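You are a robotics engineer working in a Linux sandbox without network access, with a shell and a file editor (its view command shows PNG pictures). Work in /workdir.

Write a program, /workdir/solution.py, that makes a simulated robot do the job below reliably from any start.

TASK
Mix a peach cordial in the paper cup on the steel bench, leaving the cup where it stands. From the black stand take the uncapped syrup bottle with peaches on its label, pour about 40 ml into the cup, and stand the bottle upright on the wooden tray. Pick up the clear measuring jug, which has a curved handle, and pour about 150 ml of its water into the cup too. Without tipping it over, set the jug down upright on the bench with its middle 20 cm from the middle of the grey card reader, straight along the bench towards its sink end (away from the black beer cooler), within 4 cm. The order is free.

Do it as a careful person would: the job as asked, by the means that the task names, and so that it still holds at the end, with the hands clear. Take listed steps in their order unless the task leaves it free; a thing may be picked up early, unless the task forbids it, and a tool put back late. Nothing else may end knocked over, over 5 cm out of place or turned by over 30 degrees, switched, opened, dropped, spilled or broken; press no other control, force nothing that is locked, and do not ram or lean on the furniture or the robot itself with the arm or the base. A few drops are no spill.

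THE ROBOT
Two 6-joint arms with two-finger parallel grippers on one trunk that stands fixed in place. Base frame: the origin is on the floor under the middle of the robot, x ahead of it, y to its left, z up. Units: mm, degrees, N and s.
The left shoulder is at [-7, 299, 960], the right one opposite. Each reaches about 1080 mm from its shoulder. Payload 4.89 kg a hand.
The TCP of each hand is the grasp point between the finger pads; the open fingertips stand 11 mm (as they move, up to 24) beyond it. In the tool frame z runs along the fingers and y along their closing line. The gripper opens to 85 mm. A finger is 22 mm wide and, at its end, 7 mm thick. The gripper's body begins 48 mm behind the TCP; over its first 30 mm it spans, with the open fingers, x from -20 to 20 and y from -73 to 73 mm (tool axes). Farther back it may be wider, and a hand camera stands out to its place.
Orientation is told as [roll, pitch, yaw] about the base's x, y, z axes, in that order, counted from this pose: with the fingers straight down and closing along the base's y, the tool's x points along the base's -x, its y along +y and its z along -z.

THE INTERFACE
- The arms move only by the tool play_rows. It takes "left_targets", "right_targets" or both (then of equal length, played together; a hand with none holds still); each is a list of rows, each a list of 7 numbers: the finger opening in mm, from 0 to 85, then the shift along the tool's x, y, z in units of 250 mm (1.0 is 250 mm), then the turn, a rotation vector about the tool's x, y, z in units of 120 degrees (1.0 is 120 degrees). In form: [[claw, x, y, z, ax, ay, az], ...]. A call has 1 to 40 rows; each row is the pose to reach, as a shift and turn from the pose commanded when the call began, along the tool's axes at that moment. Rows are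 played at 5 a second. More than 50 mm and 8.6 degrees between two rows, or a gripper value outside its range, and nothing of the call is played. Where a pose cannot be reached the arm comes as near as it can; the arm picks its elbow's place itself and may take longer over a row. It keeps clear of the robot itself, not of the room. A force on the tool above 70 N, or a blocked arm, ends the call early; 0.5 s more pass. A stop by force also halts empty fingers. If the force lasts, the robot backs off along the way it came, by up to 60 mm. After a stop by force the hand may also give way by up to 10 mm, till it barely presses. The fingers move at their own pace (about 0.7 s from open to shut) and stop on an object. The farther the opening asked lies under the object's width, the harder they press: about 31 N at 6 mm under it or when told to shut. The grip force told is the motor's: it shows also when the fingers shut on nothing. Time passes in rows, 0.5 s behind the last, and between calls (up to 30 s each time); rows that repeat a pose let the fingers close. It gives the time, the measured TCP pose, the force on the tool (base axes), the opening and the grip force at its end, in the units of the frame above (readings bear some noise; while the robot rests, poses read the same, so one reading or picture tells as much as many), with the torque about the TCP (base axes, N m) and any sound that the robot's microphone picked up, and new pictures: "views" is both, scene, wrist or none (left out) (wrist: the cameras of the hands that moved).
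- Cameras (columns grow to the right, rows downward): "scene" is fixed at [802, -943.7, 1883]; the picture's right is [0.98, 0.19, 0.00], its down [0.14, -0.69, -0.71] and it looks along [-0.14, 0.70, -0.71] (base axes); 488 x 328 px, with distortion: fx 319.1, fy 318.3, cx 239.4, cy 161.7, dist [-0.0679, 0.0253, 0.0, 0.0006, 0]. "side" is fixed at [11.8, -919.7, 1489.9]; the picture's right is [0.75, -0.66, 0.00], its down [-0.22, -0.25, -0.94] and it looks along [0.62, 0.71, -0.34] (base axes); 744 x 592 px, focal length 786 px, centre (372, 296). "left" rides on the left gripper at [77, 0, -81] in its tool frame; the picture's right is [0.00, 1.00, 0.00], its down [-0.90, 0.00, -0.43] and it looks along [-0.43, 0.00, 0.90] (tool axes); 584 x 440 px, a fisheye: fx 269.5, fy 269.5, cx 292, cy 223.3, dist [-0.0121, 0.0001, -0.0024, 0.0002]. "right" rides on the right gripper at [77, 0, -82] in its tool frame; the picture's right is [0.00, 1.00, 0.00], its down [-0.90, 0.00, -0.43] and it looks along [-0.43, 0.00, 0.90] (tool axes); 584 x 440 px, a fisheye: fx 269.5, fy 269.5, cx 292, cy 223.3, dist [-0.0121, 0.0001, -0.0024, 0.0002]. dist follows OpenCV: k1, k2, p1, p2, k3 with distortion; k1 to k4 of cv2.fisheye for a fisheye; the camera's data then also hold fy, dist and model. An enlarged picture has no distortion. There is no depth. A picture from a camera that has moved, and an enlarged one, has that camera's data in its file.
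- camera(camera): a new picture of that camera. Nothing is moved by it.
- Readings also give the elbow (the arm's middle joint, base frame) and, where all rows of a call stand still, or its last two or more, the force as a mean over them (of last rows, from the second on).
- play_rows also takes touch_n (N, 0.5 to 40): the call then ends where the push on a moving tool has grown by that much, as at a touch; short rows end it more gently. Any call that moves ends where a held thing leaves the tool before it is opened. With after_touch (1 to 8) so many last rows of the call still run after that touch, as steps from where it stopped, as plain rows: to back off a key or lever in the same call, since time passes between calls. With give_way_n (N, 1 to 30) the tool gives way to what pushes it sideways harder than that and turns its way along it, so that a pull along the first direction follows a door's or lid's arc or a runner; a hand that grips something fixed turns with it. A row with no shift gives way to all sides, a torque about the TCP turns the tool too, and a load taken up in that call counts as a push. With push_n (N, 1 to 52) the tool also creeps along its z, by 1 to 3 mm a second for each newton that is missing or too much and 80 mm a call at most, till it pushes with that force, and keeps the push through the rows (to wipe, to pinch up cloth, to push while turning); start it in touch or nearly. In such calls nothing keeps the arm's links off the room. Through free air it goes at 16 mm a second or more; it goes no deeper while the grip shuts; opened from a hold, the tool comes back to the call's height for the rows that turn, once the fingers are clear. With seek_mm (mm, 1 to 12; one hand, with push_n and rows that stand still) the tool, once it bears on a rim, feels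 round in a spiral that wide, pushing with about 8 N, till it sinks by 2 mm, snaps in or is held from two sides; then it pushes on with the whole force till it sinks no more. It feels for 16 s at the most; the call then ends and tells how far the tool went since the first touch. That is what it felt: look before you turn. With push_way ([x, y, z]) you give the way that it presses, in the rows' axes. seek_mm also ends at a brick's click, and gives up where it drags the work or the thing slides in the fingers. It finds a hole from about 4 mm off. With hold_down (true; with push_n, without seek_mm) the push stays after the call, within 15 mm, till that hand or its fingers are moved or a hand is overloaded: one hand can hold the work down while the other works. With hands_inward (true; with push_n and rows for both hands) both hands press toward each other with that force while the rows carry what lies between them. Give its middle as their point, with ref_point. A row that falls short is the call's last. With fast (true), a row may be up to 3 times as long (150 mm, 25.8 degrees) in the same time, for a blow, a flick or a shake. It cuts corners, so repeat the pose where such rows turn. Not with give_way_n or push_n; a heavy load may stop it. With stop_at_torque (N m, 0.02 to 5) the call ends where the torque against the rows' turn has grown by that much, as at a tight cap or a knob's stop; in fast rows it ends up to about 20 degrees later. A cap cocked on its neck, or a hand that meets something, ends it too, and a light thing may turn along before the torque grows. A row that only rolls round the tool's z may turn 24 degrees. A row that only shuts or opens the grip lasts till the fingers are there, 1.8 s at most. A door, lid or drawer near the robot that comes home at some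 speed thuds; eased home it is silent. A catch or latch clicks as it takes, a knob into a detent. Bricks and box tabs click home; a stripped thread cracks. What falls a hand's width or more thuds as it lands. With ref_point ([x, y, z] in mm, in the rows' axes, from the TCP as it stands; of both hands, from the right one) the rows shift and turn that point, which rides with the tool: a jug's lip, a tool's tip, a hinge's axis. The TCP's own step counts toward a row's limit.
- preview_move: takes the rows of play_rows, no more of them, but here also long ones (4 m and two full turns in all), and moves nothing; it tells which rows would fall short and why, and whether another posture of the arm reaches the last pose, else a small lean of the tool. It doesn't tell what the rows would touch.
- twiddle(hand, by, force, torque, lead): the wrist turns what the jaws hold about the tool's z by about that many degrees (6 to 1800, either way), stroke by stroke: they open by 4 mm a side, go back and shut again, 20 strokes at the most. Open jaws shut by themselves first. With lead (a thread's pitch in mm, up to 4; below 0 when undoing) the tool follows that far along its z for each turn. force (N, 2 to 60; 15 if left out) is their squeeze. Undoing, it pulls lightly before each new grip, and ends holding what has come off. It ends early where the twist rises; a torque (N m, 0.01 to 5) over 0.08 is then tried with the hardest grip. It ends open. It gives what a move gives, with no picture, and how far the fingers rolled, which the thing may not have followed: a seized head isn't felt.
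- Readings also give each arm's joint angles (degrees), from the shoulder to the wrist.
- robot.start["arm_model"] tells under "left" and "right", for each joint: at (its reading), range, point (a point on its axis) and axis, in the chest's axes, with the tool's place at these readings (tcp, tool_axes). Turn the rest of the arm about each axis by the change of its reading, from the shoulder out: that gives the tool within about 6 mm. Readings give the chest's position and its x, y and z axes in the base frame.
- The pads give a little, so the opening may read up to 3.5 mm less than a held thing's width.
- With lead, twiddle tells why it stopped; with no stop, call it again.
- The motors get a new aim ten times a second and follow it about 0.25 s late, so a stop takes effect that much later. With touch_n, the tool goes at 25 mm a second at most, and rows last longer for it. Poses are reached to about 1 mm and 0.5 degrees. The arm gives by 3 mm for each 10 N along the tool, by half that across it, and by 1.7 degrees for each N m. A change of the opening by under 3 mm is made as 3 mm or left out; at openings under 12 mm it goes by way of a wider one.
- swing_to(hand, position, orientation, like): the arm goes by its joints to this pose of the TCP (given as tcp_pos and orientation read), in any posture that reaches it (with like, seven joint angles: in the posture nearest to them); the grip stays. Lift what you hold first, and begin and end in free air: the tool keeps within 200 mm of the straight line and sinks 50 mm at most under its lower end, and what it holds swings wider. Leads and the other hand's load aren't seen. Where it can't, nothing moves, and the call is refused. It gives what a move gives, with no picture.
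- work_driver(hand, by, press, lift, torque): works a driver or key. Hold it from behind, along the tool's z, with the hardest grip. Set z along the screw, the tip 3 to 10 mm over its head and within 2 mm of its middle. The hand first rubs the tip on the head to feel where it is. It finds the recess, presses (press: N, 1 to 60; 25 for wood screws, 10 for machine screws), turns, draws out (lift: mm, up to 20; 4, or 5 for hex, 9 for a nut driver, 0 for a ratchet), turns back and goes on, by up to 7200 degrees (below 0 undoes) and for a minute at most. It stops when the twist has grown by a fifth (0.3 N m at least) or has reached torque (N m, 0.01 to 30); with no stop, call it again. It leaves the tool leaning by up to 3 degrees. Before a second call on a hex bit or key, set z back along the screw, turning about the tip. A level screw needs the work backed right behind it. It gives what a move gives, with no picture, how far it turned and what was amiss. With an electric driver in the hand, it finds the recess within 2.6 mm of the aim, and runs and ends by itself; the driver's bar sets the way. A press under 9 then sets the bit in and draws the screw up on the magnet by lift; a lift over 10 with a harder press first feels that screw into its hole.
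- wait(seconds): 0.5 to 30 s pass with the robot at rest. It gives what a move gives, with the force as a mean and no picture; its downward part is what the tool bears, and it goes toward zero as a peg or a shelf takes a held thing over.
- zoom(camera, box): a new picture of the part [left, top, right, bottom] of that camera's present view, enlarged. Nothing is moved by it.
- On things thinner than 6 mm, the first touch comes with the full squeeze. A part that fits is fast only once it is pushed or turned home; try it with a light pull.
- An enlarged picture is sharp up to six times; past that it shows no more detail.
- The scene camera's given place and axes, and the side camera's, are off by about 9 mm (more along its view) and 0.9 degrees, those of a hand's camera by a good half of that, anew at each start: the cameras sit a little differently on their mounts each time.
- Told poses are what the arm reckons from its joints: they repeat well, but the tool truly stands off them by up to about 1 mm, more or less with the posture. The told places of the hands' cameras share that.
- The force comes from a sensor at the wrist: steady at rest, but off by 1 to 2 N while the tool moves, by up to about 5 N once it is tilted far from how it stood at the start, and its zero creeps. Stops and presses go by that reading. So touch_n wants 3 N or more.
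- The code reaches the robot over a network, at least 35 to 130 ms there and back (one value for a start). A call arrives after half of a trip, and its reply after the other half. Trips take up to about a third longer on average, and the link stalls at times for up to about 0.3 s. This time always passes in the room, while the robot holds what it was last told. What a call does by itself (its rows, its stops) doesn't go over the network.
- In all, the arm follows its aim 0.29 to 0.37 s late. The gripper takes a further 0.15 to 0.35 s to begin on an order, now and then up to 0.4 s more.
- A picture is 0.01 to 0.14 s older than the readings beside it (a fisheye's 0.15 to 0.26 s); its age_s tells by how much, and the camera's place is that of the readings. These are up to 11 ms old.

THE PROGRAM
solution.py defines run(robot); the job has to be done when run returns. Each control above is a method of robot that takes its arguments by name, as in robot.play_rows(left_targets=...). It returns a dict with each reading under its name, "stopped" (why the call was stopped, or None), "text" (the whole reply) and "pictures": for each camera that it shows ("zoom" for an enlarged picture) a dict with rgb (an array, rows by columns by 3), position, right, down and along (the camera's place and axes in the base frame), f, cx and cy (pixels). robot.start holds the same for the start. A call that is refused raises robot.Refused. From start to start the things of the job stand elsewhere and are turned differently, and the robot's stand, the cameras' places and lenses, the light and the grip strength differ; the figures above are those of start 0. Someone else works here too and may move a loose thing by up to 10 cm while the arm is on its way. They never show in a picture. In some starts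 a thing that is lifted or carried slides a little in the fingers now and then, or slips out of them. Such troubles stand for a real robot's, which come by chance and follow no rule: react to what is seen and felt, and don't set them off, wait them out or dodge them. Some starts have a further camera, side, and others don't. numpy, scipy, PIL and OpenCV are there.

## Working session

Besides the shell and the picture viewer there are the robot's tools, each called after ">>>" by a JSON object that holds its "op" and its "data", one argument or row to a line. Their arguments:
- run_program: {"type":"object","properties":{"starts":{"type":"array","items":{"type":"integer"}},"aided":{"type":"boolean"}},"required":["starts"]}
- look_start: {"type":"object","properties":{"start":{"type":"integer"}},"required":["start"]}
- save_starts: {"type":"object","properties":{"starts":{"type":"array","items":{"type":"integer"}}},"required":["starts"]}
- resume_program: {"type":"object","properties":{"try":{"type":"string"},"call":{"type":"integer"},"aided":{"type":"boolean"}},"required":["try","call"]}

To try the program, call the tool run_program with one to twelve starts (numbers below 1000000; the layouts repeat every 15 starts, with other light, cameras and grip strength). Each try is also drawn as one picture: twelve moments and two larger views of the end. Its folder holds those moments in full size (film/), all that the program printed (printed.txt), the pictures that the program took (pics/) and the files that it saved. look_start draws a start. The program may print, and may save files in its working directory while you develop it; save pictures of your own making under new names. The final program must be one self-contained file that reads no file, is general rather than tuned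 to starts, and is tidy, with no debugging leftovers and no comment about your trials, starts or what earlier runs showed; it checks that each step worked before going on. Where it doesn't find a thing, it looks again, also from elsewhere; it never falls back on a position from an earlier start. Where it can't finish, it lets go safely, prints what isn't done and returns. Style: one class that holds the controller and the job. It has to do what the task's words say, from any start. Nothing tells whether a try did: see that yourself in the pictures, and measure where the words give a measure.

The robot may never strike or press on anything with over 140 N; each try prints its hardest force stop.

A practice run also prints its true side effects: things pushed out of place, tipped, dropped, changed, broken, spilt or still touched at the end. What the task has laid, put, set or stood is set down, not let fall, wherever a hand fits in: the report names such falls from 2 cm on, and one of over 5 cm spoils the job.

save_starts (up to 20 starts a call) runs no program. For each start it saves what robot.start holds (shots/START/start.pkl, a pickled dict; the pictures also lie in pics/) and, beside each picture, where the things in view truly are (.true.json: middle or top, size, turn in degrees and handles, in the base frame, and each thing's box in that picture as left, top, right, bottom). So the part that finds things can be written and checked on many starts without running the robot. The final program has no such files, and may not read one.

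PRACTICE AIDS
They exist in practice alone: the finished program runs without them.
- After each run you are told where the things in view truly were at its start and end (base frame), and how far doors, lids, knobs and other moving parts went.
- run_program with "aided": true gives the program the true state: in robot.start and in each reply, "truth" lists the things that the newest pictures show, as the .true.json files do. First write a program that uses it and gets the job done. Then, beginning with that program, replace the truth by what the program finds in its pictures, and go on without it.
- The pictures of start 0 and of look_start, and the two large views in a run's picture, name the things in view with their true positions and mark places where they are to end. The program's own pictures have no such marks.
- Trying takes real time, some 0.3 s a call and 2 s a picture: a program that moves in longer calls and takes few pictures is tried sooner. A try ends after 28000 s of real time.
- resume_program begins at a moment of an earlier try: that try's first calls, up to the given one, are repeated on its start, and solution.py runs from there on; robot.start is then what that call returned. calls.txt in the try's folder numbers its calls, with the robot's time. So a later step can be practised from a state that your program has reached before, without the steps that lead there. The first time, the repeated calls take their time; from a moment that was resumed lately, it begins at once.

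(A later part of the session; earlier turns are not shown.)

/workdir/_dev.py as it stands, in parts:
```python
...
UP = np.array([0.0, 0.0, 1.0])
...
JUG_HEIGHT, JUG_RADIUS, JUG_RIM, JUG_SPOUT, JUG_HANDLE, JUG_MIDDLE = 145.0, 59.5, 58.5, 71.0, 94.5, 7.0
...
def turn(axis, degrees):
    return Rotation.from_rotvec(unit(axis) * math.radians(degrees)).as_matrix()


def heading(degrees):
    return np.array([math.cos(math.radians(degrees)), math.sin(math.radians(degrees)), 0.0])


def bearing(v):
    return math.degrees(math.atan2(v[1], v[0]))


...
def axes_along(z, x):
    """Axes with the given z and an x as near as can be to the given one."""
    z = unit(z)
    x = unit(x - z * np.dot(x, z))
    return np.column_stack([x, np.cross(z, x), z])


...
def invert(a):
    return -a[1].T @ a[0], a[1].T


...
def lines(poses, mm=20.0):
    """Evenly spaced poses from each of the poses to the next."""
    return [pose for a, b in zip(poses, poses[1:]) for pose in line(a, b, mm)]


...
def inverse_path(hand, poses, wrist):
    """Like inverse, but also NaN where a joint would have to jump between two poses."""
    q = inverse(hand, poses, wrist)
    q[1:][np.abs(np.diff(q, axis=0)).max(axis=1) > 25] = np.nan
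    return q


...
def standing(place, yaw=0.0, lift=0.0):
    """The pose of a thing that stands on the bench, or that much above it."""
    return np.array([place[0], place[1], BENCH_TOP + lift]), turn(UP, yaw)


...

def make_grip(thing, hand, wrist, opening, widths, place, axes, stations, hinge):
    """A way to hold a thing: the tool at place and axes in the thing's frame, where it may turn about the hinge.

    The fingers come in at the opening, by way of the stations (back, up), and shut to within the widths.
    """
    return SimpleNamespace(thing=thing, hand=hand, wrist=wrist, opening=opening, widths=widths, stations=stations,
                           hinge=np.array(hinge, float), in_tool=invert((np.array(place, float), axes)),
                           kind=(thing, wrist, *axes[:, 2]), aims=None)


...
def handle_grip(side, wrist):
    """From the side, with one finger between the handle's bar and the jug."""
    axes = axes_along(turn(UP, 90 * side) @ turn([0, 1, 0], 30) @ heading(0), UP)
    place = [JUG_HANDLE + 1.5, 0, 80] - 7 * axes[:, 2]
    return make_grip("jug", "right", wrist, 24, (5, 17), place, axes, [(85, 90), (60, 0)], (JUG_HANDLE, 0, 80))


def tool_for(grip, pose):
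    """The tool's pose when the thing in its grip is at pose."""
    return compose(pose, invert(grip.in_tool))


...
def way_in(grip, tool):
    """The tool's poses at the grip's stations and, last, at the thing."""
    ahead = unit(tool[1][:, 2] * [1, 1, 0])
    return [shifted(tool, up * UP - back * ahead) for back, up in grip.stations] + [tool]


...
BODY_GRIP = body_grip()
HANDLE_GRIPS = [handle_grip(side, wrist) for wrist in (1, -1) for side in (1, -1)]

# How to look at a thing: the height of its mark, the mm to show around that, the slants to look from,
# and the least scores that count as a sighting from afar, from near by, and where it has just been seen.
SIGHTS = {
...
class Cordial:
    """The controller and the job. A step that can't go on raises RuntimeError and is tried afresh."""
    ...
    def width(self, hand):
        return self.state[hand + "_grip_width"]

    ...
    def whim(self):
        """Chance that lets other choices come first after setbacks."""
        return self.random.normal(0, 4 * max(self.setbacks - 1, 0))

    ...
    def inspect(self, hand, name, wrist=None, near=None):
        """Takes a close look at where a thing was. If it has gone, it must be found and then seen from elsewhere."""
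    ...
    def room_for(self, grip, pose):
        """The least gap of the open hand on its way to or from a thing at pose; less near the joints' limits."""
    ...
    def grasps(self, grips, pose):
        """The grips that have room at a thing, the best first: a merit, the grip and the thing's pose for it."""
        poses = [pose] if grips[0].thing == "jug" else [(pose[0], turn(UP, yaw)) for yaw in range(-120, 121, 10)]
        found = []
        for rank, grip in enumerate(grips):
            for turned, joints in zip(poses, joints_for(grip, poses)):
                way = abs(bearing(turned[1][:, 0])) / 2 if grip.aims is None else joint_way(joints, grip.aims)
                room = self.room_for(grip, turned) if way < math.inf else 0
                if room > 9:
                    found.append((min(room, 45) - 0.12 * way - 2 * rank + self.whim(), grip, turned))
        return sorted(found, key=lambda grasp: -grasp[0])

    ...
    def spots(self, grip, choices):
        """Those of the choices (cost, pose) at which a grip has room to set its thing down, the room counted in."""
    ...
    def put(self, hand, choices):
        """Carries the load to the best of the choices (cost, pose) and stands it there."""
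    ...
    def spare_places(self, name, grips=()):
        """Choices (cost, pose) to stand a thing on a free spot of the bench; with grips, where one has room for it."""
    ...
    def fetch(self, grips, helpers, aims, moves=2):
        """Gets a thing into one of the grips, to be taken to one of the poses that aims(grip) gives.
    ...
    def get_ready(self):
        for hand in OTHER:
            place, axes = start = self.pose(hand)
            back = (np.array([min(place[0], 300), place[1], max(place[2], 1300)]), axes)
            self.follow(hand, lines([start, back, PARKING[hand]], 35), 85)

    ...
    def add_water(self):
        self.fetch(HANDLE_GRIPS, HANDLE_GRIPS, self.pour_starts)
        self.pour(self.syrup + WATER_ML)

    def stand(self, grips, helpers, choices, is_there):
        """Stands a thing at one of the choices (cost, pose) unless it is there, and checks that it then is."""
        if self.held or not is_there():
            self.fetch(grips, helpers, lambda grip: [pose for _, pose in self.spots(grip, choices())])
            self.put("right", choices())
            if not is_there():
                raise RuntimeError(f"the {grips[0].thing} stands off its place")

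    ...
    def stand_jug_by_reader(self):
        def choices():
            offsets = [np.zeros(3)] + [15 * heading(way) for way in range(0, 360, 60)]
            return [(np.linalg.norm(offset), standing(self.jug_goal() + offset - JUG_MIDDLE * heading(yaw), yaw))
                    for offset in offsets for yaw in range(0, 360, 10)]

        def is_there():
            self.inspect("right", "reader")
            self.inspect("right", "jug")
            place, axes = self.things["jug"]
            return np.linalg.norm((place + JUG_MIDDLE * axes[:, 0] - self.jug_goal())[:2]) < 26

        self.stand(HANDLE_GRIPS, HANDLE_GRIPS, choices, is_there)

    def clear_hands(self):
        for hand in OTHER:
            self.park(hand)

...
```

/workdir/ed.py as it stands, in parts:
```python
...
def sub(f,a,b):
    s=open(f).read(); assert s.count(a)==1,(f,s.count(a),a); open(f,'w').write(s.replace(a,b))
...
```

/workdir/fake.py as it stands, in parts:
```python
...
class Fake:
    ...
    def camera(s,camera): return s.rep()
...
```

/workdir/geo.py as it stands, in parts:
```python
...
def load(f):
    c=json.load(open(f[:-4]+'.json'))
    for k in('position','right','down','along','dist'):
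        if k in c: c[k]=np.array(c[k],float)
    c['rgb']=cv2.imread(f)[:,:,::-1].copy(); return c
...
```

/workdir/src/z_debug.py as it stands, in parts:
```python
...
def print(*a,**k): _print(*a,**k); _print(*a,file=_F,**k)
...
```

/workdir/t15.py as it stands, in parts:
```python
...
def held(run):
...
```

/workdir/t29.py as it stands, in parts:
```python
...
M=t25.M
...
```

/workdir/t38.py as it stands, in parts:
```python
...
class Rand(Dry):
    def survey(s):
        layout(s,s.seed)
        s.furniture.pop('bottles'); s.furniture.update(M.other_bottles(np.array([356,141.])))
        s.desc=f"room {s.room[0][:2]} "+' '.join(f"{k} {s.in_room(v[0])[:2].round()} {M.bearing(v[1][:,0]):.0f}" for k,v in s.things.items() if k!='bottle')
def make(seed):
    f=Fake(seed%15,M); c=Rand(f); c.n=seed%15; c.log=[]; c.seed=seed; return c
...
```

```bash
cd /workdir && cat > t39.py <<'E'
from t38 import *
def left_grip(side,wrist=1):
    g=M.handle_grip(side,wrist); g.hand='left'; return g
G=M.HANDLE_GRIPS+[left_grip(1),left_grip(-1)]
def report(c):
    print(c.desc)
    for g in G:
        pose=c.things['jug']; stops=M.way_in(g,M.tool_for(g,pose)); q=M.inverse_path(g.hand,[stops[0],*M.lines(stops,45)],g.wrist)
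        print(g.hand,g.wrist,np.round(g.kind[2:],1),'room',round(c.room_for(g,pose),0),q[0],q[-1])
        if not np.isnan(q).any(): why(c,M,g.hand,q,None,24,('jug',))
for seed in (2,37,100):
    c=make(seed); c.get_ready(); c.survey()
    if seed==100:
        c.room=(np.array([261.,288,0]),np.eye(3)); c.things.update(tray=M.standing((813,-360),-91),cup=M.standing((373.2,70.8)),reader=M.standing((680,145),45),jug=M.standing((540.5,-358.8),101))
    c.things['bottle']=M.standing(c.things['tray'][0],0,9)
    report(c)
E
OMP_NUM_THREADS=1 timeout 500 python t39.py; cat v/r0.txt v/r1.txt | grep -c Done; grep -B0 -A1 "Not done" v/r0.txt v/r1.txt | cut -c1-200
```

```text
room [260. 240.] tray [ 475. -683.] 176 reader [ 224. -259.] 177 cup [ 175. -127.] 0 jug [ 154. -496.] 9
right 1 [ 0.   0.9 -0.5] room 7.0 [-28.6   6.6 100.5  60.4  46.7  32.9] [-20.1   8.  114.7  82.6  40.9  41.9]
[(7, 'tray', (3, 39)), (65, 'bench', (3, 32)), (101, 'bottle', (4, 27)), (141, 'plate', (3, 26))] own 42
right 1 [ 0.  -0.9 -0.5] room 5.0 [ 37.4  20.9  83.7  65.2 139.7 -42.8] [ 29.8  18.7 103.   90.2 144.1 -52.9]
[(22, 'reader', (3, 29)), (49, 'cup', (3, 27)), (64, 'tray', (5, 32)), (65, 'bench', (3, 32))] own 42
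right -1 [ 0.   0.9 -0.5] room -inf [ -28.6   31.7   88.9  254.   -46.7 -147.1] [nan nan nan nan nan nan]
right -1 [ 0.  -0.9 -0.5] room -inf [  37.4   47.2   60.4  248.1 -139.7  137.2] [nan nan nan nan nan nan]
left 1 [ 0.   0.9 -0.5] room -inf [nan nan nan nan nan nan] [nan nan nan nan nan nan]
left 1 [ 0.  -0.9 -0.5] room -36.0 [ 27.9  19.8 107.5 173.5  46.2 146.4] [ 34.5  36.3  98.2 184.5  51.2 152.3]
[(-36, 'cup', (3, 21)), (10, 'reader', (5, 21)), (64, 'bench', (5, 21)), (64, 'tray', (5, 32))] own 42
room [410. 290.] tray [ 493. -717.] 82 reader [ 148. -348.] -106 cup [ 197. -135.] 0 jug [ 289. -452.] -2
right 1 [ 0.   0.9 -0.5] room -7.0 [-14.4  33.4  69.3  83.   32.1  67.1] [ -7.6  38.3  78.  107.4  30.4  79.7]
[(-7, 'tray', (3, 38)), (29, 'bottle', (4, 27)), (65, 'bench', (3, 32)), (147, 'plate', (5, 17))] own 42
right 1 [ 0.  -0.9 -0.5] room -inf [nan nan nan nan nan nan] [nan nan nan nan nan nan]
right -1 [ 0.   0.9 -0.5] room -inf [nan nan nan nan nan nan] [nan nan nan nan nan nan]
right -1 [ 0.  -0.9 -0.5] room -inf [nan nan nan nan nan nan] [nan nan nan nan nan nan]
left 1 [ 0.   0.9 -0.5] room -inf [nan nan nan nan nan nan] [nan nan nan nan nan nan]
left 1 [ 0.  -0.9 -0.5] room 24.0 [ 11.3  46.7  55.6 117.2  31.2 107.3] [ 17.2  57.3  51.5 132.6  33.1 117.8]
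[(24, 'cup', (3, 21)), (54, 'tray', (5, 32)), (65, 'bench', (4, 32)), (71, 'farther bottles', (0, 17))] own 42
room [310. 340.] tray [ 475. -648.] 5 reader [ 456. -102.] -145 cup [ 244. -250.] 0 jug [ 140. -502.] -149
right 1 [ 0.   0.9 -0.5] room -19.0 [ 5.9 52.7 27.9 20.8 94.4 -2.6] [ 5.3 37.9 67.6 45.6 95.  -2.9]
[(-19, 'bottle', (2, 17)), (-10, 'bracket foot', (0, 28)), (3, 'bracket', (0, 21)), (16, 'tray', (3, 29))] own 42
right 1 [ 0.  -0.9 -0.5] room -inf [nan nan nan nan nan nan] [nan nan nan nan nan nan]
right -1 [ 0.   0.9 -0.5] room -inf [nan nan nan nan nan nan] [nan nan nan nan nan nan]
right -1 [ 0.  -0.9 -0.5] room -inf [nan nan nan nan nan nan] [ -4.6  -6.7 126.   -1.6 -76.5  -7.9]
left 1 [ 0.   0.9 -0.5] room -inf [nan nan nan nan nan nan] [nan nan nan nan nan nan]
left 1 [ 0.  -0.9 -0.5] room 5.0 [  67.2   41.3   66.2  127.1  148.  -112.7] [  60.9   49.    68.7  145.9  145.4 -123.2]
[(66, 'bench', (3, 32)), (72, 'other', ()), (95, 'cup', (5, 13)), (96, 'keg', (5, 0))] own 42
24
v/r0.txt:Not done: add water, stand jug by reader
v/r0.txt-    room [260. 240.] tray [ 475. -683.] 176 reader [ 224. -259.] 177 cup [ 175. -127.] 0 jug [ 154. -496.] 9
--
v/r1.txt:Not done: add water, stand jug by reader
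v/r1.txt-    room [410. 290.] tray [ 493. -717.] 82 reader [ 148. -348.] -106 cup [ 197. -135.] 0 jug [ 289. -452.] -2
```

```bash
cd /workdir && cat ed.py; cat v/r0.txt v/r1.txt | grep -v "^    \|^Done\|^==" | sort | uniq -c;  grep -c Done v/r0.txt v/r1.txt; grep -B1 -A1 "Not done" v/r0.txt v/r1.txt | grep room.*tray| cut -c1-200; ls shots | head -40; python - <<'E'
import json
T=json.load(open('shots/0/pics/000_scene.true.json')) if __import__('os').path.exists('shots/0/pics/000_scene.true.json') else None
print([t for t in (T if isinstance(T,list) else T.get('things',T)) if 'jug' in str(t)] if T else None)
E
```

```text
A='src/a_geom.py'; V='src/b_view.py'; F='src/b_find.py'; C='src/c_motion.py'; L='src/d_look.py'; J='src/e_job.py'; Z='src/z_debug.py'
def sub(f,a,b):
    s=open(f).read(); assert s.count(a)==1,(f,s.count(a),a); open(f,'w').write(s.replace(a,b))
def swap(f,first,nxt,new):
    s=open(f).read(); i=s.index(first); j=s.index(nxt,i+len(first)) if nxt else len(s); open(f,'w').write(s[:i]+new+s[j:])
      3 Not done: add water, stand jug by reader
     27 add water: there is no room to take the jug
     27 stand jug by reader: there is no room to take the jug
v/r0.txt:6
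v/r1.txt:23
v/r0.txt-    room [260. 240.] tray [ 475. -683.] 176 reader [ 224. -259.] 177 cup [ 175. -127.] 0 jug [ 154. -496.] 9
v/r0.txt-    room [310. 340.] tray [ 489. -727.] 4 reader [ 224. -137.] -58 cup [  67. -285.] 0 jug [ 276. -435.] -9
v/r1.txt-    room [410. 290.] tray [ 493. -717.] 82 reader [ 148. -348.] -106 cup [ 197. -135.] 0 jug [ 289. -452.] -2
0
1
10
11
12
13
14
15
16
17
18
19
2
3
4
5
6
7
8
9
[{'name': 'measuring jug', 'centre': [590.0, -212.0, 972.0], 'size': [173.0, 120.0, 145.0], 'yaw': 4.0, 'tilt': 0, 'foot_top_z': [900.0, 1045.0], 'handles': [[670.0, -207.0, 980.0]], 'box': [200, 158, 248, 205]}]
```

```bash
cd /workdir && cat src/b_find.py | sed -n 1,340p
```

```text
# ---- Finding things. Each finder gives a pose and a score from 0 to 1 for how well the pictures bear it out.

def find_bench(views):
    """The room's frame, from the bench's front edge and the edge at its cooler end."""
    step = 3.0
    grid = level_grid((0, 1400, -900, 750), BENCH_TOP, step)
    light = mosaic(views, [view.light for view in views], grid).astype(np.float32)
    rises = [np.tanh((moved(light, way) - moved(light, -way)) / 0.12) for way in (np.array([1, 0]), np.array([0, -1]))]
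    best = (None, -1.0)
    for yaw in np.arange(-12, 12.1, 0.5):
        matrix = cv2.getRotationMatrix2D((300, 140), -yaw, 1)
        front, end = (cv2.warpAffine(np.nan_to_num(rise), matrix, rise.shape[::-1]) for rise in rises)
        front = cv2.blur(front, (270, 1), anchor=(269, 0), borderType=cv2.BORDER_CONSTANT)
        end = cv2.blur(end, (1, 200), anchor=(0, 0), borderType=cv2.BORDER_CONSTANT)
        scores = (front + end) / 2
        scores[:78] = scores[230:] = scores[:, :270] = 0
        row, column = peak(scores)
        if scores[row, column] > best[1]:
            at = cv2.invertAffineTransform(matrix) @ [column, row, 1]
            corner = grid[0, 0] * [1, 1, 0] + step * np.array([at[1], at[0], 0])
            best = (corner, turn(UP, yaw)), scores[row, column]
    return best


def dark_line(inside, on, outside):
    return np.minimum(inside, outside) - on


def bright_rim(inside, on, outside):
    return np.abs(inside - outside)


def find_ring(views, box, z, radius):
    """The middle of the circle on the level z along which the views best show a dark line."""
    step, pad = 2.0, math.ceil(radius / 2) + 3
    grid = level_grid(np.array(box) + np.array([-1, 1, -1, 1]) * pad * step, z, step)
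    rows, columns = np.array(grid.shape[:2]) - 2 * pad
    total, count = np.zeros((rows, columns)), np.zeros((rows, columns))
    for view in views:
        blur = max(0.5, 0.8 * view.focal[0] / (view.pose[0][2] - z))
        light = sample(view, cv2.GaussianBlur(view.light, (0, 0), blur), grid)
        for angle in range(0, 360, 10):
            cells = [np.rint(pad + (radius + out) / step * heading(angle)[:2]).astype(int) for out in (-4, 0, 4)]
            votes = np.tanh(dark_line(*(light[i:i + rows, j:j + columns] for i, j in cells)) / 0.12)
            total += np.nan_to_num(np.maximum(votes, -0.2))
            count += np.isfinite(votes)
    scores = total / np.maximum(count, 30 if len(views) < 3 else 90)
    row, column = peak(scores)
    return grid[row + pad, column + pad]


def fit_outline(views, pose, outline, spread, contrast, reaches):
    """Moves the pose, about as far as spread allows, till its outline (points, outward ways) lies on the pictures'."""
    points, ways = outline
    free = np.flatnonzero(spread)
    change = np.zeros(6)

    def residuals(values):
        change[free] = values
        place, axes = nudged(pose, change)
        misses = [rowdot(pixels(view, place + points[keep] @ axes.T) - found, normals)
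                  for view, keep, found, normals in sightings]
        return np.r_[softened(np.concatenate(misses) / max(reach / 3, 0.5)), values / np.array(spread)[free]]

    for reach in reaches:
        place, axes = nudged(pose, change)
        sightings = [trace(view, place + points @ axes.T, ways @ axes.T, axes[:, 2], contrast, reach) for view in views]
        if sum(keep.sum() for _, keep, _, _ in sightings) < 10:
            return pose, 0.0
        fit = least_squares(residuals, change[free], x_scale=np.array(spread)[free])
        residuals(fit.x)
    return nudged(pose, change), np.sum(np.abs(fit.fun[:-len(free)]) < 1.1) / len(points) / len(views)


def trace(view, points, ways, up, contrast, reach):
    """Where the view shows a line or edge near the points: which of them, the pixels (in mm) and the normals."""
    at = pixels(view, points)
    along = unit(pixels(view, points + 0.1 * np.cross(up, ways)) - at)
    normals = along[:, ::-1] * [1, -1]
    per_mm = view.focal[0] / np.linalg.norm(points - view.pose[0], axis=1, keepdims=True)
    offsets = np.arange(-reach, reach + 0.01, 0.1)
    light = np.where(view.clear, cv2.GaussianBlur(view.light, (0, 0), 0.8), np.nan).astype(np.float32)
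    width = np.maximum(1.0, 2.0 / per_mm) * (2.2 if contrast is dark_line else 0.6)
    across = [at[:, None] + ((offsets + side * width) * per_mm)[..., None] * normals[:, None] for side in (-1, 0, 1)]
    strips = [cv2.remap(light, np.float32(strip), None, cv2.INTER_LINEAR, borderValue=math.nan) for strip in across]
    strength = np.nan_to_num(contrast(*strips))
    keep = strength.max(axis=1) > 0.04
    found = at + offsets[strength.argmax(axis=1), None] * per_mm * normals
    return view, keep, found[keep], (normals / per_mm)[keep]


def grain_of(view):
    """The way that edges run at each pixel, as a vector at twice their angle, the longer the clearer they are."""
    light = cv2.GaussianBlur(view.light, (0, 0), 0.9)
    slope = (cv2.Sobel(light, -1, 1, 0) + 1j * cv2.Sobel(light, -1, 0, 1)) / 8
    grain = slope ** 2 / (np.abs(slope) ** 2 + 0.012 ** 2)
    return cv2.GaussianBlur(np.dstack([grain.real, grain.imag]), (0, 0), 1.3)


def runs_along(view, grain, curves):
    """For each point of each curve, from 1 where the view's edges run along the curve to -1 where they cross it."""
    along = unit(np.gradient(pixels(view, curves), axis=1)) @ [1, 1j]
    return -(sample(view, grain, curves) @ [1, -1j] * along ** 2).real


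def jug_rim():
    """Points along the jug's rim and spout, and the outward way at each."""
    angles = np.r_[np.arange(-40, 40, 2.5), np.arange(40, 320, 4)]
    radii = JUG_RIM + 12 * np.exp(-(angles / 17) ** 2)
    points = np.array([-radius * heading(angle) + (JUG_HEIGHT - 1) * UP for angle, radius in zip(angles, radii)])
    return points, unit(np.cross(np.roll(points, -1, 0) - np.roll(points, 1, 0), UP))


def fit_cup(view, pose, reaches):
    """Moves the cup's pose to where the view shows the far side and the flanks of its rim."""
    middle = pose[0] + (CUP_HEIGHT - CUP_ROLL) * UP
    ways = np.array([heading(bearing(middle - view.pose[0]) + angle) for angle in range(-117, 118, 3)])
    sights = unit(middle + CUP_RADIUS * ways - view.pose[0])
    outward = unit(np.cross(sights, np.cross(ways, UP)))
    outward *= np.sign(rowdot(outward, ways))[:, None]
    points = (CUP_RADIUS - CUP_ROLL) * ways + CUP_ROLL * outward + (CUP_HEIGHT - CUP_ROLL) * UP
    return fit_outline([view], standing(pose[0]), (points, ways), [5, 5, 0, 0, 0, 0], bright_rim, reaches)


def cup_scores(view, places):
    """How much it looks as if a white cup with two brown bands stood at each of the places."""
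    front = unit((view.pose[0] - places) * [1, 1, 0])
    aside = np.cross(UP, front)

    def brown(z, angles=(-55, -30, 0, 30, 55)):
        ways = np.array([heading(angle) for angle in angles]) * (30 + 13 * z / CUP_HEIGHT)
        points = places[:, None] + ways[:, :1] * front[:, None] + ways[:, 1:2] * aside[:, None] + z * UP
        return sample(view, view.tint.sum(axis=2), points)

    white = np.maximum(np.maximum(brown(57), brown(102)), -0.1)
    bands = np.tanh((np.minimum(np.minimum(brown(34), brown(81)), 0.6) - white) / 0.25).mean(axis=1)
    return bands - np.tanh(np.maximum(brown(104, (120, 180, 240)), 0) / 0.6).mean(axis=1) / 2


def find_cup(views, box):
    """Of the few places where the views best show the cup's bands, the one where they also show its rim."""
    def banded(places):
        scores = np.array([in_parts(lambda part: cup_scores(view, part), places) for view in views])
        return mean_of_seen(np.maximum(scores, 0), least=min(2, len(views)))

    places = level_grid(box, BENCH_TOP, 5.0).reshape(-1, 3)
    scores, found = banded(places), [(None, 0.0)]
    while len(found) < 5 and scores.max() > 0.12:
        nearby = level_grid(box_around(places[scores.argmax()], 8), BENCH_TOP, 1.5).reshape(-1, 3)
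        bands = banded(nearby)
        place = nearby[bands.argmax()]
        pose, score = max((fit_cup(view, standing(place), (7, 4, 2)) for view in views), key=lambda fit: fit[1])
        found.append((pose, score * min(0.4 + 1.5 * bands.max(), 1)))
        scores[np.linalg.norm(places - place, axis=1) < CUP_RADIUS] = 0
    return max(found, key=lambda fit: fit[1])


def cup_bore(z):
    return CUP_FLOOR_BORE + (CUP_TOP_BORE - CUP_FLOOR_BORE) * (z - CUP_FLOOR) / (CUP_HEIGHT - CUP_FLOOR)


def cup_volume(level):
    a, b = cup_bore(CUP_FLOOR) - 0.4, cup_bore(level) - 0.4
    return math.pi / 3000 * (level - CUP_FLOOR) * (a * a + a * b + b * b)


def far_wall(view, cup):
    """The light on the cup's far inner wall, by direction and by height; NaN where the near rim hides it."""
    ways = np.array([heading(bearing(cup[0] - view.pose[0]) + angle) for angle in range(-60, 61, 2)])
    points = ways[:, None] * cup_bore(WALL_HEIGHTS)[:, None] + WALL_HEIGHTS[:, None] * UP
    eye = view.pose[0] - cup[0]
    at_rim = points + (eye - points) * (CUP_HEIGHT - points[..., 2:]) / (eye[2] - points[..., 2:])
    values = sample(view, cv2.GaussianBlur(view.light, (0, 0), 1.0), cup[0] + points)
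    values[(np.hypot(at_rim[..., 0], at_rim[..., 1]) > CUP_TOP_BORE - 3) & (rowdot(at_rim, ways[30]) < 0)] = np.nan
    return values


def floor_light(wall):
    """How light the cup's floor is against the upper part of its wall."""
    return mean_of_seen(wall[:, WALL_HEIGHTS < 2], None) - mean_of_seen(wall[:, WALL_HEIGHTS > 45], None)


def cup_level(wall, before, edge):
    """The height, not far from the one before, at which the drink meets the wall, and how clear that edge is."""
    rise = (np.roll(wall, -5, axis=1) - np.roll(wall, 5, axis=1))[:, 5:-5]
    heights = WALL_HEIGHTS[5:-5]
    shown = ndimage.gaussian_filter1d(mean_of_seen(np.tanh(rise / edge), least=15), 3)
    shown *= (heights > before - 5) & (heights < before + 25)
    near = np.abs(heights - heights[shown.argmax()]) < 3
    edges = np.nan_to_num(rise[:, near])
    edges = edges[edges.max(axis=1) > 0.5 * np.percentile(edges.max(axis=1), 75)]
    if not len(edges):
        return CUP_FLOOR, 0.0
    levels = np.sort(heights[near][edges.argmax(axis=1)])
    return levels[len(levels) // 4:len(levels) - len(levels) // 4].mean(), shown.max()


def fit_jug(views, pose):
    return fit_outline(views, pose, jug_rim(), [5, 5, 0, 0, 0, 4], dark_line, (5, 3, 2))


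def find_jug(views, box):
    """The jug, by its rim; its turn by the spout, the gap that this leaves in the circle, and the handle's edges."""
    ways = np.array([heading(angle) for angle in range(0, 360, 4)])
    circle = JUG_RIM * ways + (JUG_HEIGHT - 1) * UP
    middle = standing(find_ring(views, box, BENCH_TOP + JUG_HEIGHT - 1, JUG_RIM))
    place = fit_outline(views, middle, (circle, ways), [5, 5, 0, 0, 0, 0], dark_line, (3, 2))[0][0]
    rim = jug_rim()[0]
    marks = [(1.0, rim[np.hypot(rim[:, 0], rim[:, 1]) > JUG_RIM + 3]), (-0.5, circle[42:49])]
    marks += [(0.5, np.array([(x, y, JUG_HEIGHT - 9) for x in range(63, 88, 2)])) for y in (-10.5, 10.5)]
    yaws, grains = np.arange(0, 360, 2), [grain_of(view) for view in views]
    shown = np.zeros(len(yaws))
    for weight, curve in marks:
        curves = place + np.array([curve @ turn(UP, yaw).T for yaw in yaws])
        votes = [runs_along(view, grain, curves) for view, grain in zip(views, grains)]
        shown += weight * ndimage.uniform_filter1d(mean_of_seen(np.hstack(votes), 1, len(curve)), 3, mode="wrap")
    pose, score = fit_jug(views, standing(place, yaws[shown.argmax()]))
    return pose, score * (1.0 if shown.max() > 0.45 else 0.4)


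def find_reader(views, box):
    """The card reader, by its red and green keys and its dark display."""
    step = 2.0
    grid = level_grid(np.array(box) + [-130, 130, -130, 130], BENCH_TOP + 26, step)
    tint = cv2.GaussianBlur(mosaic(views, [view.tint[..., 0] for view in views], grid).astype(np.float32), (3, 3), 2)
    red, green = np.tanh(tint / 0.5), np.tanh(-tint / 0.2)
    light = mosaic(views, [view.light for view in views], grid + 14 * UP).astype(np.float32)
    frame = [((x, side * 27), (x, side * 36)) for x in (-14, 3, 19) for side in (-1, 1)]
    frame += [((19, y), (30, y)) for y in (-20, 0, 20)]
    best = (None, 0.0)
    for yaw in range(0, 360, 2):
        def at(image, x, y):
            return moved(image, turn(UP, yaw) @ [x, y, 0] / step)
        keys = np.nan_to_num([at(red, -74, 16), at(green, -74, -16)])
        if keys.min(axis=0).max() > 0.2:
            display = np.mean([np.tanh((at(light, *outer) - at(light, *inner)) / 0.6) for inner, outer in frame], 0)
            scores = np.nan_to_num(keys.sum(axis=0) + display) / 3 * (keys.min(axis=0) > 0.2)
            best = max(best, (standing(grid[peak(scores)], yaw), scores.max()), key=lambda found: found[1])
    return best


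def find_tray(views, box):
    """The tray, as the box whose outline covers the wood colour in all views."""
    wood = [np.float32((view.tint[..., 0] > 0.1) & (view.tint[..., 1] > 0.3)) for view in views]
    grid = level_grid(np.array(box) + [-200, 200, -200, 200], BENCH_TOP + 30, 4.0)
    found = np.uint8(mean_of_seen(np.array([sample(view, image, grid) for view, image in zip(views, wood)])) > 0.65)
    found = cv2.morphologyEx(found, cv2.MORPH_CLOSE, np.ones((5, 5)))
    found = cv2.morphologyEx(found, cv2.MORPH_OPEN, np.ones((15, 15)))
    _, labels, stats, _ = cv2.connectedComponentsWithStats(found)
    if len(stats) < 2:
        return None, 0.0
    middle = grid[labels == 1 + stats[1:, cv2.CC_STAT_AREA].argmax()].mean(axis=0)
    x, y = TRAY_HALF
    corners = np.array([(a * x, b * y, z) for a in np.linspace(-1, 1, 5) for b in (-1, 1) for z in (0, 50)]
                       + [(a * x, b * y / 2, 75) for a in (-1, 1) for b in (-1, 1)])
    weights = [np.where(view.clear, 2 * image - 1, 0) for view, image in zip(views, wood)]

    def cover(values):
        place, axes = standing(values[:2], values[2])
        total = area = 0
        for view, weight in zip(views, weights):
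            hull = cv2.convexHull(np.int32(np.clip(pixels(view, place + corners @ axes.T), -3e3, 3e3) * 8))
            inside = cv2.fillConvexPoly(np.zeros_like(view.clear), hull, 1, shift=3) * view.clear
            total, area = total + weight[inside > 0].sum(), area + np.count_nonzero(inside)
        return total, total / max(area, 1)

    start = np.array(max(([*middle[:2], yaw] for yaw in range(0, 180, 15)), key=lambda values: cover(values)[0]))
    fit = minimize(lambda values: -cover(values)[0], start, method="Nelder-Mead",
                   options={"initial_simplex": start + np.vstack([np.zeros(3), np.diag([-30, 30, 8])]),
                            "xatol": 1, "fatol": 1e9})
    return standing(fit.x[:2], fit.x[2]), cover(fit.x)[1]


def find_peaches(views, box):
    """The bottle whose label has a spot with the colour of peaches."""
    grid = level_grid(box, BENCH_TOP + 68, 3.0)
    peachy = [np.clip(((view.tint - [0.32, 0.08]) / [0.15, 0.12]).min(axis=2), 0, 1) for view in views]
    colours = [sample(view, image, grid) for view, image in zip(views, peachy)]
    scores = cv2.GaussianBlur(mean_of_seen(np.array(colours), least=min(2, len(views))), (0, 0), 3)
    spot = grid[peak(scores)]
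    away = unit((spot - np.mean([view.pose[0] for view in views], axis=0)) * [1, 1, 0])
    return standing(spot + BOTTLE_RADIUS * away), scores.max()


def neck_scores(view, places, axis):
    """How much it looks as if a bottle along the axis had its neck's gold stripe around each of the places."""
    front = view.pose[0] - places
    front = unit(front - np.outer(front @ axis, axis))
    aside = np.cross(axis, front)
    gold = np.maximum(np.minimum(view.tint[..., 0] * 2, view.tint[..., 1]), 0.05)

    def read(image, marks):
        marks = np.array([(NECK_RADIUS * math.sqrt(max(1 - (y / NECK_RADIUS) ** 2, 0)), y, z) for y, z in marks])
        return sample(view, image, places[:, None] + marks[:, :1] * front[:, None] + marks[:, 1:2] * aside[:, None]
                      + marks[:, 2:] * axis)

    across = (-12.5, -10, -5, 0, 5, 10, 12.5)
    stripe, over, band = ([(y, z) for y in across] for z in (0, 4.5, -6.5))
    beside = read(gold, [(-16.5, 0), (16.5, 0)])
    coloured = np.tanh((read(gold, stripe) - (read(gold, over) + read(gold, band)) / 2) / 0.22).mean(axis=1)
    lighter = np.tanh((read(view.light, stripe) - read(view.light, band)) / 0.5).mean(axis=1)
    ends = np.tanh((read(gold, stripe)[:, [0, -1]] - beside) / 0.3).mean(axis=1)
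    return np.nan_to_num(0.5 * coloured + 0.3 * lighter + 0.2 * ends)


def find_bottle(view, feet, axes):
    """Of the places for a bottle's foot, the one for which the view shows its neck; the middle ones are likelier."""
    middle = feet.mean(axis=0)
    farthest = rowdot(feet - middle, feet - middle).max()
    for _ in range(2):
        scores = in_parts(lambda part: neck_scores(view, part, axes[:, 2]), feet + STRIPE_HEIGHT * axes[:, 2])
        best = np.argmax(scores - 0.15 * rowdot(feet - middle, feet - middle) / farthest)
        foot = feet[best]
        feet = level_grid(box_around(foot, 5), foot[2], 0.4).reshape(-1, 3)
    return (foot, axes), scores[best]


def outline_scores(view, places, axes):
    """How well the view's edges run along the outline of a bottle at each of the poses, and not just outside it."""
    grain, z = grain_of(view), np.arange(110.0, 272, 3)
    radii = np.interp(z, *BOTTLE_PROFILE)
    eye = ((view.pose[0] - places)[:, None] @ axes).transpose(2, 0, 1)
    aside = np.arccos(np.clip((radii - np.gradient(radii, z) * (z - eye[2])) / np.hypot(*eye[:2]), -1, 1))
    votes = []
    for way in np.arctan2(eye[1], eye[0]) + [aside, -aside]:
        on, outside = (places[:, None] + np.stack([r * np.cos(way), r * np.sin(way), z + 0 * way], -1)
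                       @ axes.transpose(0, 2, 1) for r in (radii - 0.5, radii + 1.8))
        votes.append(runs_along(view, grain, on) - 0.7 * runs_along(view, grain, outside))
    return mean_of_seen(np.hstack(votes), 1, 25)


def rim_scores(view, places, axes):
    """How well the view shows the rim of a jug at each of the poses."""
    points, ways = jug_rim()
    light = cv2.GaussianBlur(view.light, (0, 0), 1.2)
    strips = (places[:, None] + (points + out * ways)[::2] @ axes.transpose(0, 2, 1) for out in (-2.5, 0, 2.5))
    votes = np.tanh(dark_line(*(sample(view, light, strip) for strip in strips)) / 0.15)
    return mean_of_seen(np.maximum(votes, -0.2), 1, 12)
```

```bash
cd /workdir && pkill -f t38.py; python - <<'E'
from ed import *
sub(A,'''def make_grip(thing, hand, wrist, opening, widths, place, axes, stations, hinge):
    """A way to hold a thing: the tool at place and axes in the thing's frame, where it may turn about the hinge.

    The fingers come in at the opening, by way of the stations (back, up), and shut to within the widths.
    """
    return SimpleNamespace(thing=thing, hand=hand, wrist=wrist, opening=opening, widths=widths, stations=stations,
                           hinge=np.array(hinge, float), in_tool=invert((np.array(place, float), axes)),
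                           kind=(thing, wrist, *axes[:, 2]), aims=None)
''','''def make_grip(thing, hand, wrist, opening, widths, place, axes, stations, hinge, cost=0):
    """A way to hold a thing: the tool at place and axes in the thing's frame, where it may turn about the hinge.

    The fingers come in at the opening, by way of the stations (back, up), and shut to within the widths.
    """
    return SimpleNamespace(thing=thing, hand=hand, wrist=wrist, opening=opening, widths=widths, stations=stations,
                           hinge=np.array(hinge, float), in_tool=invert((np.array(place, float), axes)),
                           kind=(thing, wrist, *axes[:, 2]), aims=None, cost=cost)
''')
sub(A,'''def tool_for(grip, pose):''','''def rim_grip(side, way):
    """From above, on the wall: a last resort for moving a jug whose handle is hemmed in."""
    axes = turn([-side, 0, 0], 3) @ axes_along(turn(UP, way) @ turn([0, 1, 0], 80) @ heading(0), UP)
    place = (0, side * (JUG_RIM - 1), JUG_HEIGHT - 14)
    return make_grip("jug", "right", 1, 40, (-5, 8), place, axes, [(22, 125), (9, 50)], place, cost=60)


def tool_for(grip, pose):''')
sub(A,'''for side in (1, -1)]

# How to look''','''for side in (1, -1)]
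JUG_GRIPS = HANDLE_GRIPS + [rim_grip(side, way) for side in (1, -1) for way in (0, 180)]

# How to look''')
sub(J,"found.append((min(room, 45) - 0.12 * way - 2 * rank + self.whim(), grip, turned))","found.append((min(room, 45) - 0.12 * way - 2 * rank - grip.cost + self.whim(), grip, turned))")
sub(J,"self.fetch(HANDLE_GRIPS, HANDLE_GRIPS, self.pour_starts)","self.fetch(HANDLE_GRIPS, JUG_GRIPS, self.pour_starts)")
sub(J,"self.stand(HANDLE_GRIPS, HANDLE_GRIPS, choices, is_there)","self.stand(HANDLE_GRIPS, JUG_GRIPS, choices, is_there)")
E
cat > src/x_rim.py <<'E'

def _run(s):
    s.get_ready(); s.survey()
    for k in range(2):
        grips=JUG_GRIPS[4:]
        ch=[(c+(0 if np.linalg.norm(p[0]-s.things['jug'][0])>100 else 50),p) for c,p in s.spare_places('jug',HANDLE_GRIPS)]
        s.fetch(grips,grips,lambda g:[p for _,p in s.spots(g,ch)],0)
        print('held',s.width('right'),s.held['right'].weight,s.held['right'].seen_off,s.held['right'].slip)
        s.robot.camera(camera='scene')
        s.put('right',ch)
        print('put',s.things['jug'][0],bearing(s.things['jug'][1][:,0]))
        s.inspect('right','jug')
        print('seen',s.things['jug'][0],bearing(s.things['jug'][1][:,0]))
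    s.clear_hands()
Cordial.run=_run
E
sh mk.sh z_debug x_rim; cat mk.sh; OMP_NUM_THREADS=1 timeout 500 python t38.py 2 37 5 | cut -c1-400
```

```text
1932 solution.py
cd /workdir; cat src/a_geom.py src/b_view.py src/b_find.py src/c_motion.py src/d_look.py src/e_job.py $(for x in "$@"; do echo src/$x.py; done) > solution.py; python -m py_compile solution.py && wc -l solution.py
== 2
Done: 50 ml of syrup and 159 ml of water.
    room [260. 240.] tray [ 475. -683.] 176 reader [ 224. -259.] 177 cup [ 175. -127.] 0 jug [ 154. -496.] 9
    759 rows 29 s carry15z30 | put bottle [620. 160.] 0 room 90 | carry12z30 | way 190,-90 | carry45z90 | put bottle [ 735. -443.] 20 room 47 | carry9z30 | put jug [ 395. -245.] -20 room 106 | carry42z30 | way 180,180 | carry74z60 | put jug [ 487. -225.] 120 room 22
== 37
Done: 50 ml of syrup and 159 ml of water.
    room [410. 290.] tray [ 493. -717.] 82 reader [ 148. -348.] -106 cup [ 197. -135.] 0 jug [ 289. -452.] -2
    775 rows 24 s carry17z30 | put bottle [815. 210.] 20 room 90 | carry23z30 | way 290,90 | carry71z90 | put bottle [ 903. -427.] -20 room 46 | carry16z30 | put jug [ 635. -285.] -40 room 106 | carry26z30 | way 140,180 | carry29z30 | put jug [ 552. -254.] -40 room 61
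== 5
Done: 50 ml of syrup and 159 ml of water.
    room [310. 340.] tray [ 489. -727.] 4 reader [ 224. -137.] -58 cup [  67. -285.] 0 jug [ 276. -435.] -9
    772 rows 29 s carry17z30 | put bottle [715. 260.] 20 room 94 | carry37z30 | way 290,90 | carry63z90 | put bottle [ 799. -387.] -30 room 51 | carry9z30 | put jug [535. -55.] -40 room 106 | way 150,180 | put jug [528.   7.] -30 room 61
```

>>> {"op": "run_program", "data": {
  "starts": [10,4],
  "aided": true
}}

```text
start 10: the program ran to its end; ended at 183 s after 95 calls; force stops 0; side effects: none; picture: runs/026_start10/film.png
truly, at the start (base frame, mm): peach syrup bottle middle [616.0, 431.0, 1058.0], turned -48.0 degrees; paper cup middle [373.0, 69.0, 956.0], turned -82.0 degrees; serving tray top [813.0, -360.0, 909.0], turned -91.0 degrees; measuring jug middle [539.0, -344.0, 972.0], turned 98.0 degrees; steel work bench top [620.0, -460.0, 900.0], turned -90.0 degrees; card reader zero key middle [606.0, 145.0, 925.0], slid to -0.0 (shut 0.0, open 2.0); card reader cancel key middle [606.0, 161.0, 925.0], slid to -0.0 (shut 0.0, open 2.0); card reader enter key middle [606.0, 128.0, 925.0], slid to -0.0 (shut 0.0, open 2.0); card reader eight key middle [623.0, 145.0, 928.0], slid to -0.0 (shut 0.0, open 2.0); card reader seven key middle [623.0, 161.0, 928.0], slid to -0.0 (shut 0.0, open 2.0); card reader nine key middle [623.0, 128.0, 928.0], slid to -0.0 (shut 0.0, open 2.0); card reader five key middle [639.0, 145.0, 931.0], slid to -0.0 (shut 0.0, open 2.0); card reader four key middle [639.0, 161.0, 931.0], slid to -0.0 (shut 0.0, open 2.0); card reader six key middle [639.0, 128.0, 931.0], slid to -0.0 (shut 0.0, open 2.0); card reader two key middle [655.0,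 145.0, 934.0], slid to -0.0 (shut 0.0, open 2.0); card reader one key middle [655.0, 161.0, 934.0], slid to -0.0 (shut 0.0, open 2.0)
truly, at the end (base frame, mm): peach syrup bottle middle [616.0, 431.0, 1058.0], turned -48.0 degrees; paper cup middle [373.0, 69.0, 956.0], turned -82.0 degrees; serving tray top [813.0, -360.0, 909.0], turned -91.0 degrees; measuring jug middle [359.0, -317.0, 972.0], turned 63.0 degrees; steel work bench top [620.0, -460.0, 900.0], turned -90.0 degrees; water flow lever middle [435.0, 563.0, 1274.0], turned to 80.0 degrees (shut 0.0, open 90.0); chilled water tap handle middle [403.0, 598.0, 1339.0], turned to 0.0 degrees (shut 0.0, open 48.0); beer tap handle middle [403.0, 683.0, 1345.0], turned to 0.0 degrees (shut 0.0, open 48.0)
truly, parts that move: card reader zero key slides from 0 (shut) to 2 (open) mm: -0 at the start, -0 to -0 on the way, -0 at the end; card reader cancel key slides from 0 (shut) to 2 (open) mm: -0 at the start, -0 to -0 on the way, -0 at the end; card reader enter key slides from 0 (shut) to 2 (open) mm: -0 at the start, -0 to -0 on the way, -0 at the end; card reader eight key slides from 0 (shut) to 2 (open) mm: -0 at the start, -0 to -0 on the way, -0 at the end; card reader seven key slides from 0 (shut) to 2 (open) mm: -0 at the start, -0 to -0 on the way, -0 at the end; card reader nine key slides from 0 (shut) to 2 (open) mm: -0 at the start, -0 to -0 on the way, -0 at the end; card reader five key slides from 0 (shut) to 2 (open) mm: -0 at the start, -0 to -0 on the way, -0 at the end; card reader four key slides from 0 (shut) to 2 (open) mm: -0 at the start, -0 to -0 on the way, -0 at the end
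held 5.1 5.06 [0. 0. 2. 0. 0. 0.] [0. 0. 0. 0. 0. 0.]
put [ 442.1 -376.7  900. ] 80.00993097476565
seen [ 442.2 -375.2  900. ] 83.16391687592704
held 5.1 4.6899999999999995 [0. 0. 2. 0. 0. 0.] [0. 0. 0. 0. 0. 0.]
put [ 351.3 -332.4  900. ] 60.279286285229006
seen [ 351.7 -330.1  900. ] 63.06374995530448

start 4: the program ran to its end; ended at 196 s after 102 calls; force stops 0; side effects: none; picture: runs/026_start4/film.png
truly, at the start (base frame, mm): peach syrup bottle middle [766.0, 381.0, 1058.0], turned -48.0 degrees; paper cup middle [701.0, 148.0, 956.0], turned -7.0 degrees; serving tray top [960.0, -475.0, 909.0], turned -90.0 degrees; measuring jug middle [617.0, -321.0, 972.0], turned 94.0 degrees; steel work bench top [770.0, -510.0, 900.0], turned -90.0 degrees; chilled water tap handle middle [553.0, 548.0, 1339.0], turned to 0.0 degrees (shut 0.0, open 48.0); beer tap handle middle [553.0, 633.0, 1345.0], turned to 0.0 degrees (shut 0.0, open 48.0); water flow lever middle [586.0, 513.0, 1274.0], turned to 80.0 degrees (shut 0.0, open 90.0); faceted tumbler middle [546.0, 551.0, 1021.0], turned -80.0 degrees; wooden sign holder middle [304.0, 882.0, 1228.0], turned -30.0 degrees; paper towel middle [569.0, 588.0, 971.0], its own corners [[496.0, 725.0, 973.0], [496.0, 469.0, 947.0], [642.0, 462.0, 950.0], [642.0, 725.0, 974.0]], 96% lying open; ham sandwich sign middle [306.0, 888.0, 1289.0], turned -30.0 degrees; wooden sign holder middle [158.0, 893.0, 1228.0], turned -20.0 degrees; pan bagna sign middle [159.0, 897.0, 1271.0], turned -20.0 degrees; tall beer glass middle [688.0, 401.0, 979.0], turned 75.0 degrees
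truly, at the end (base frame, mm): peach syrup bottle middle [766.0, 381.0, 1058.0], turned -48.0 degrees; paper cup middle [701.0, 148.0, 956.0], turned -7.0 degrees; serving tray top [960.0, -475.0, 909.0], turned -90.0 degrees; measuring jug middle [555.0, -416.0, 972.0], turned 42.0 degrees; steel work bench top [770.0, -510.0, 900.0], turned -90.0 degrees; chilled water tap handle middle [553.0, 548.0, 1339.0], turned to 0.0 degrees (shut 0.0, open 48.0); water flow lever middle [586.0, 513.0, 1274.0], turned to 80.0 degrees (shut 0.0, open 90.0)
truly, parts that move: chilled water tap handle turns from 0 (shut) to 48 (open) degrees: 0 at the start, 0 to 0 on the way, 0 at the end; beer tap handle turns from 0 (shut) to 48 (open) degrees: 0 at the start, 0 to 0 on the way, 0 at the end; water flow lever turns from 0 (shut) to 90 (open) degrees: 80 at the start, 80 to 80 on the way, 80 at the end; card reader cancel key slides from 0 (shut) to 2 (open) mm: -0 at the start, -0 to -0 on the way, -0 at the end; card reader zero key slides from 0 (shut) to 2 (open) mm: -0 at the start, -0 to -0 on the way, -0 at the end; card reader enter key slides from 0 (shut) to 2 (open) mm: -0 at the start, -0 to -0 on the way, -0 at the end; card reader seven key slides from 0 (shut) to 2 (open) mm: -0 at the start, -0 to -0 on the way, -0 at the end; card reader eight key slides from 0 (shut) to 2 (open) mm: -0 at the start, -0 to -0 on the way, -0 at the end
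held 5.2 5.67 [0. 0. 2. 0. 0. 0.] [0. 0. 0. 0. 0. 0.]
put [ 497.5 -337.2  900. ] 80.09662782518745
seen [ 497.4 -335.1  900. ] 82.85369321329838
held 5.2 5.7700000000000005 [0. 0. 2. 0. 0. 0.] [0. 0. 0. 0. 0. 0.]
put [ 543. -428.  900.] 39.82726416635127
seen [ 545.1 -425.6  900. ] 42.44111511407269
```

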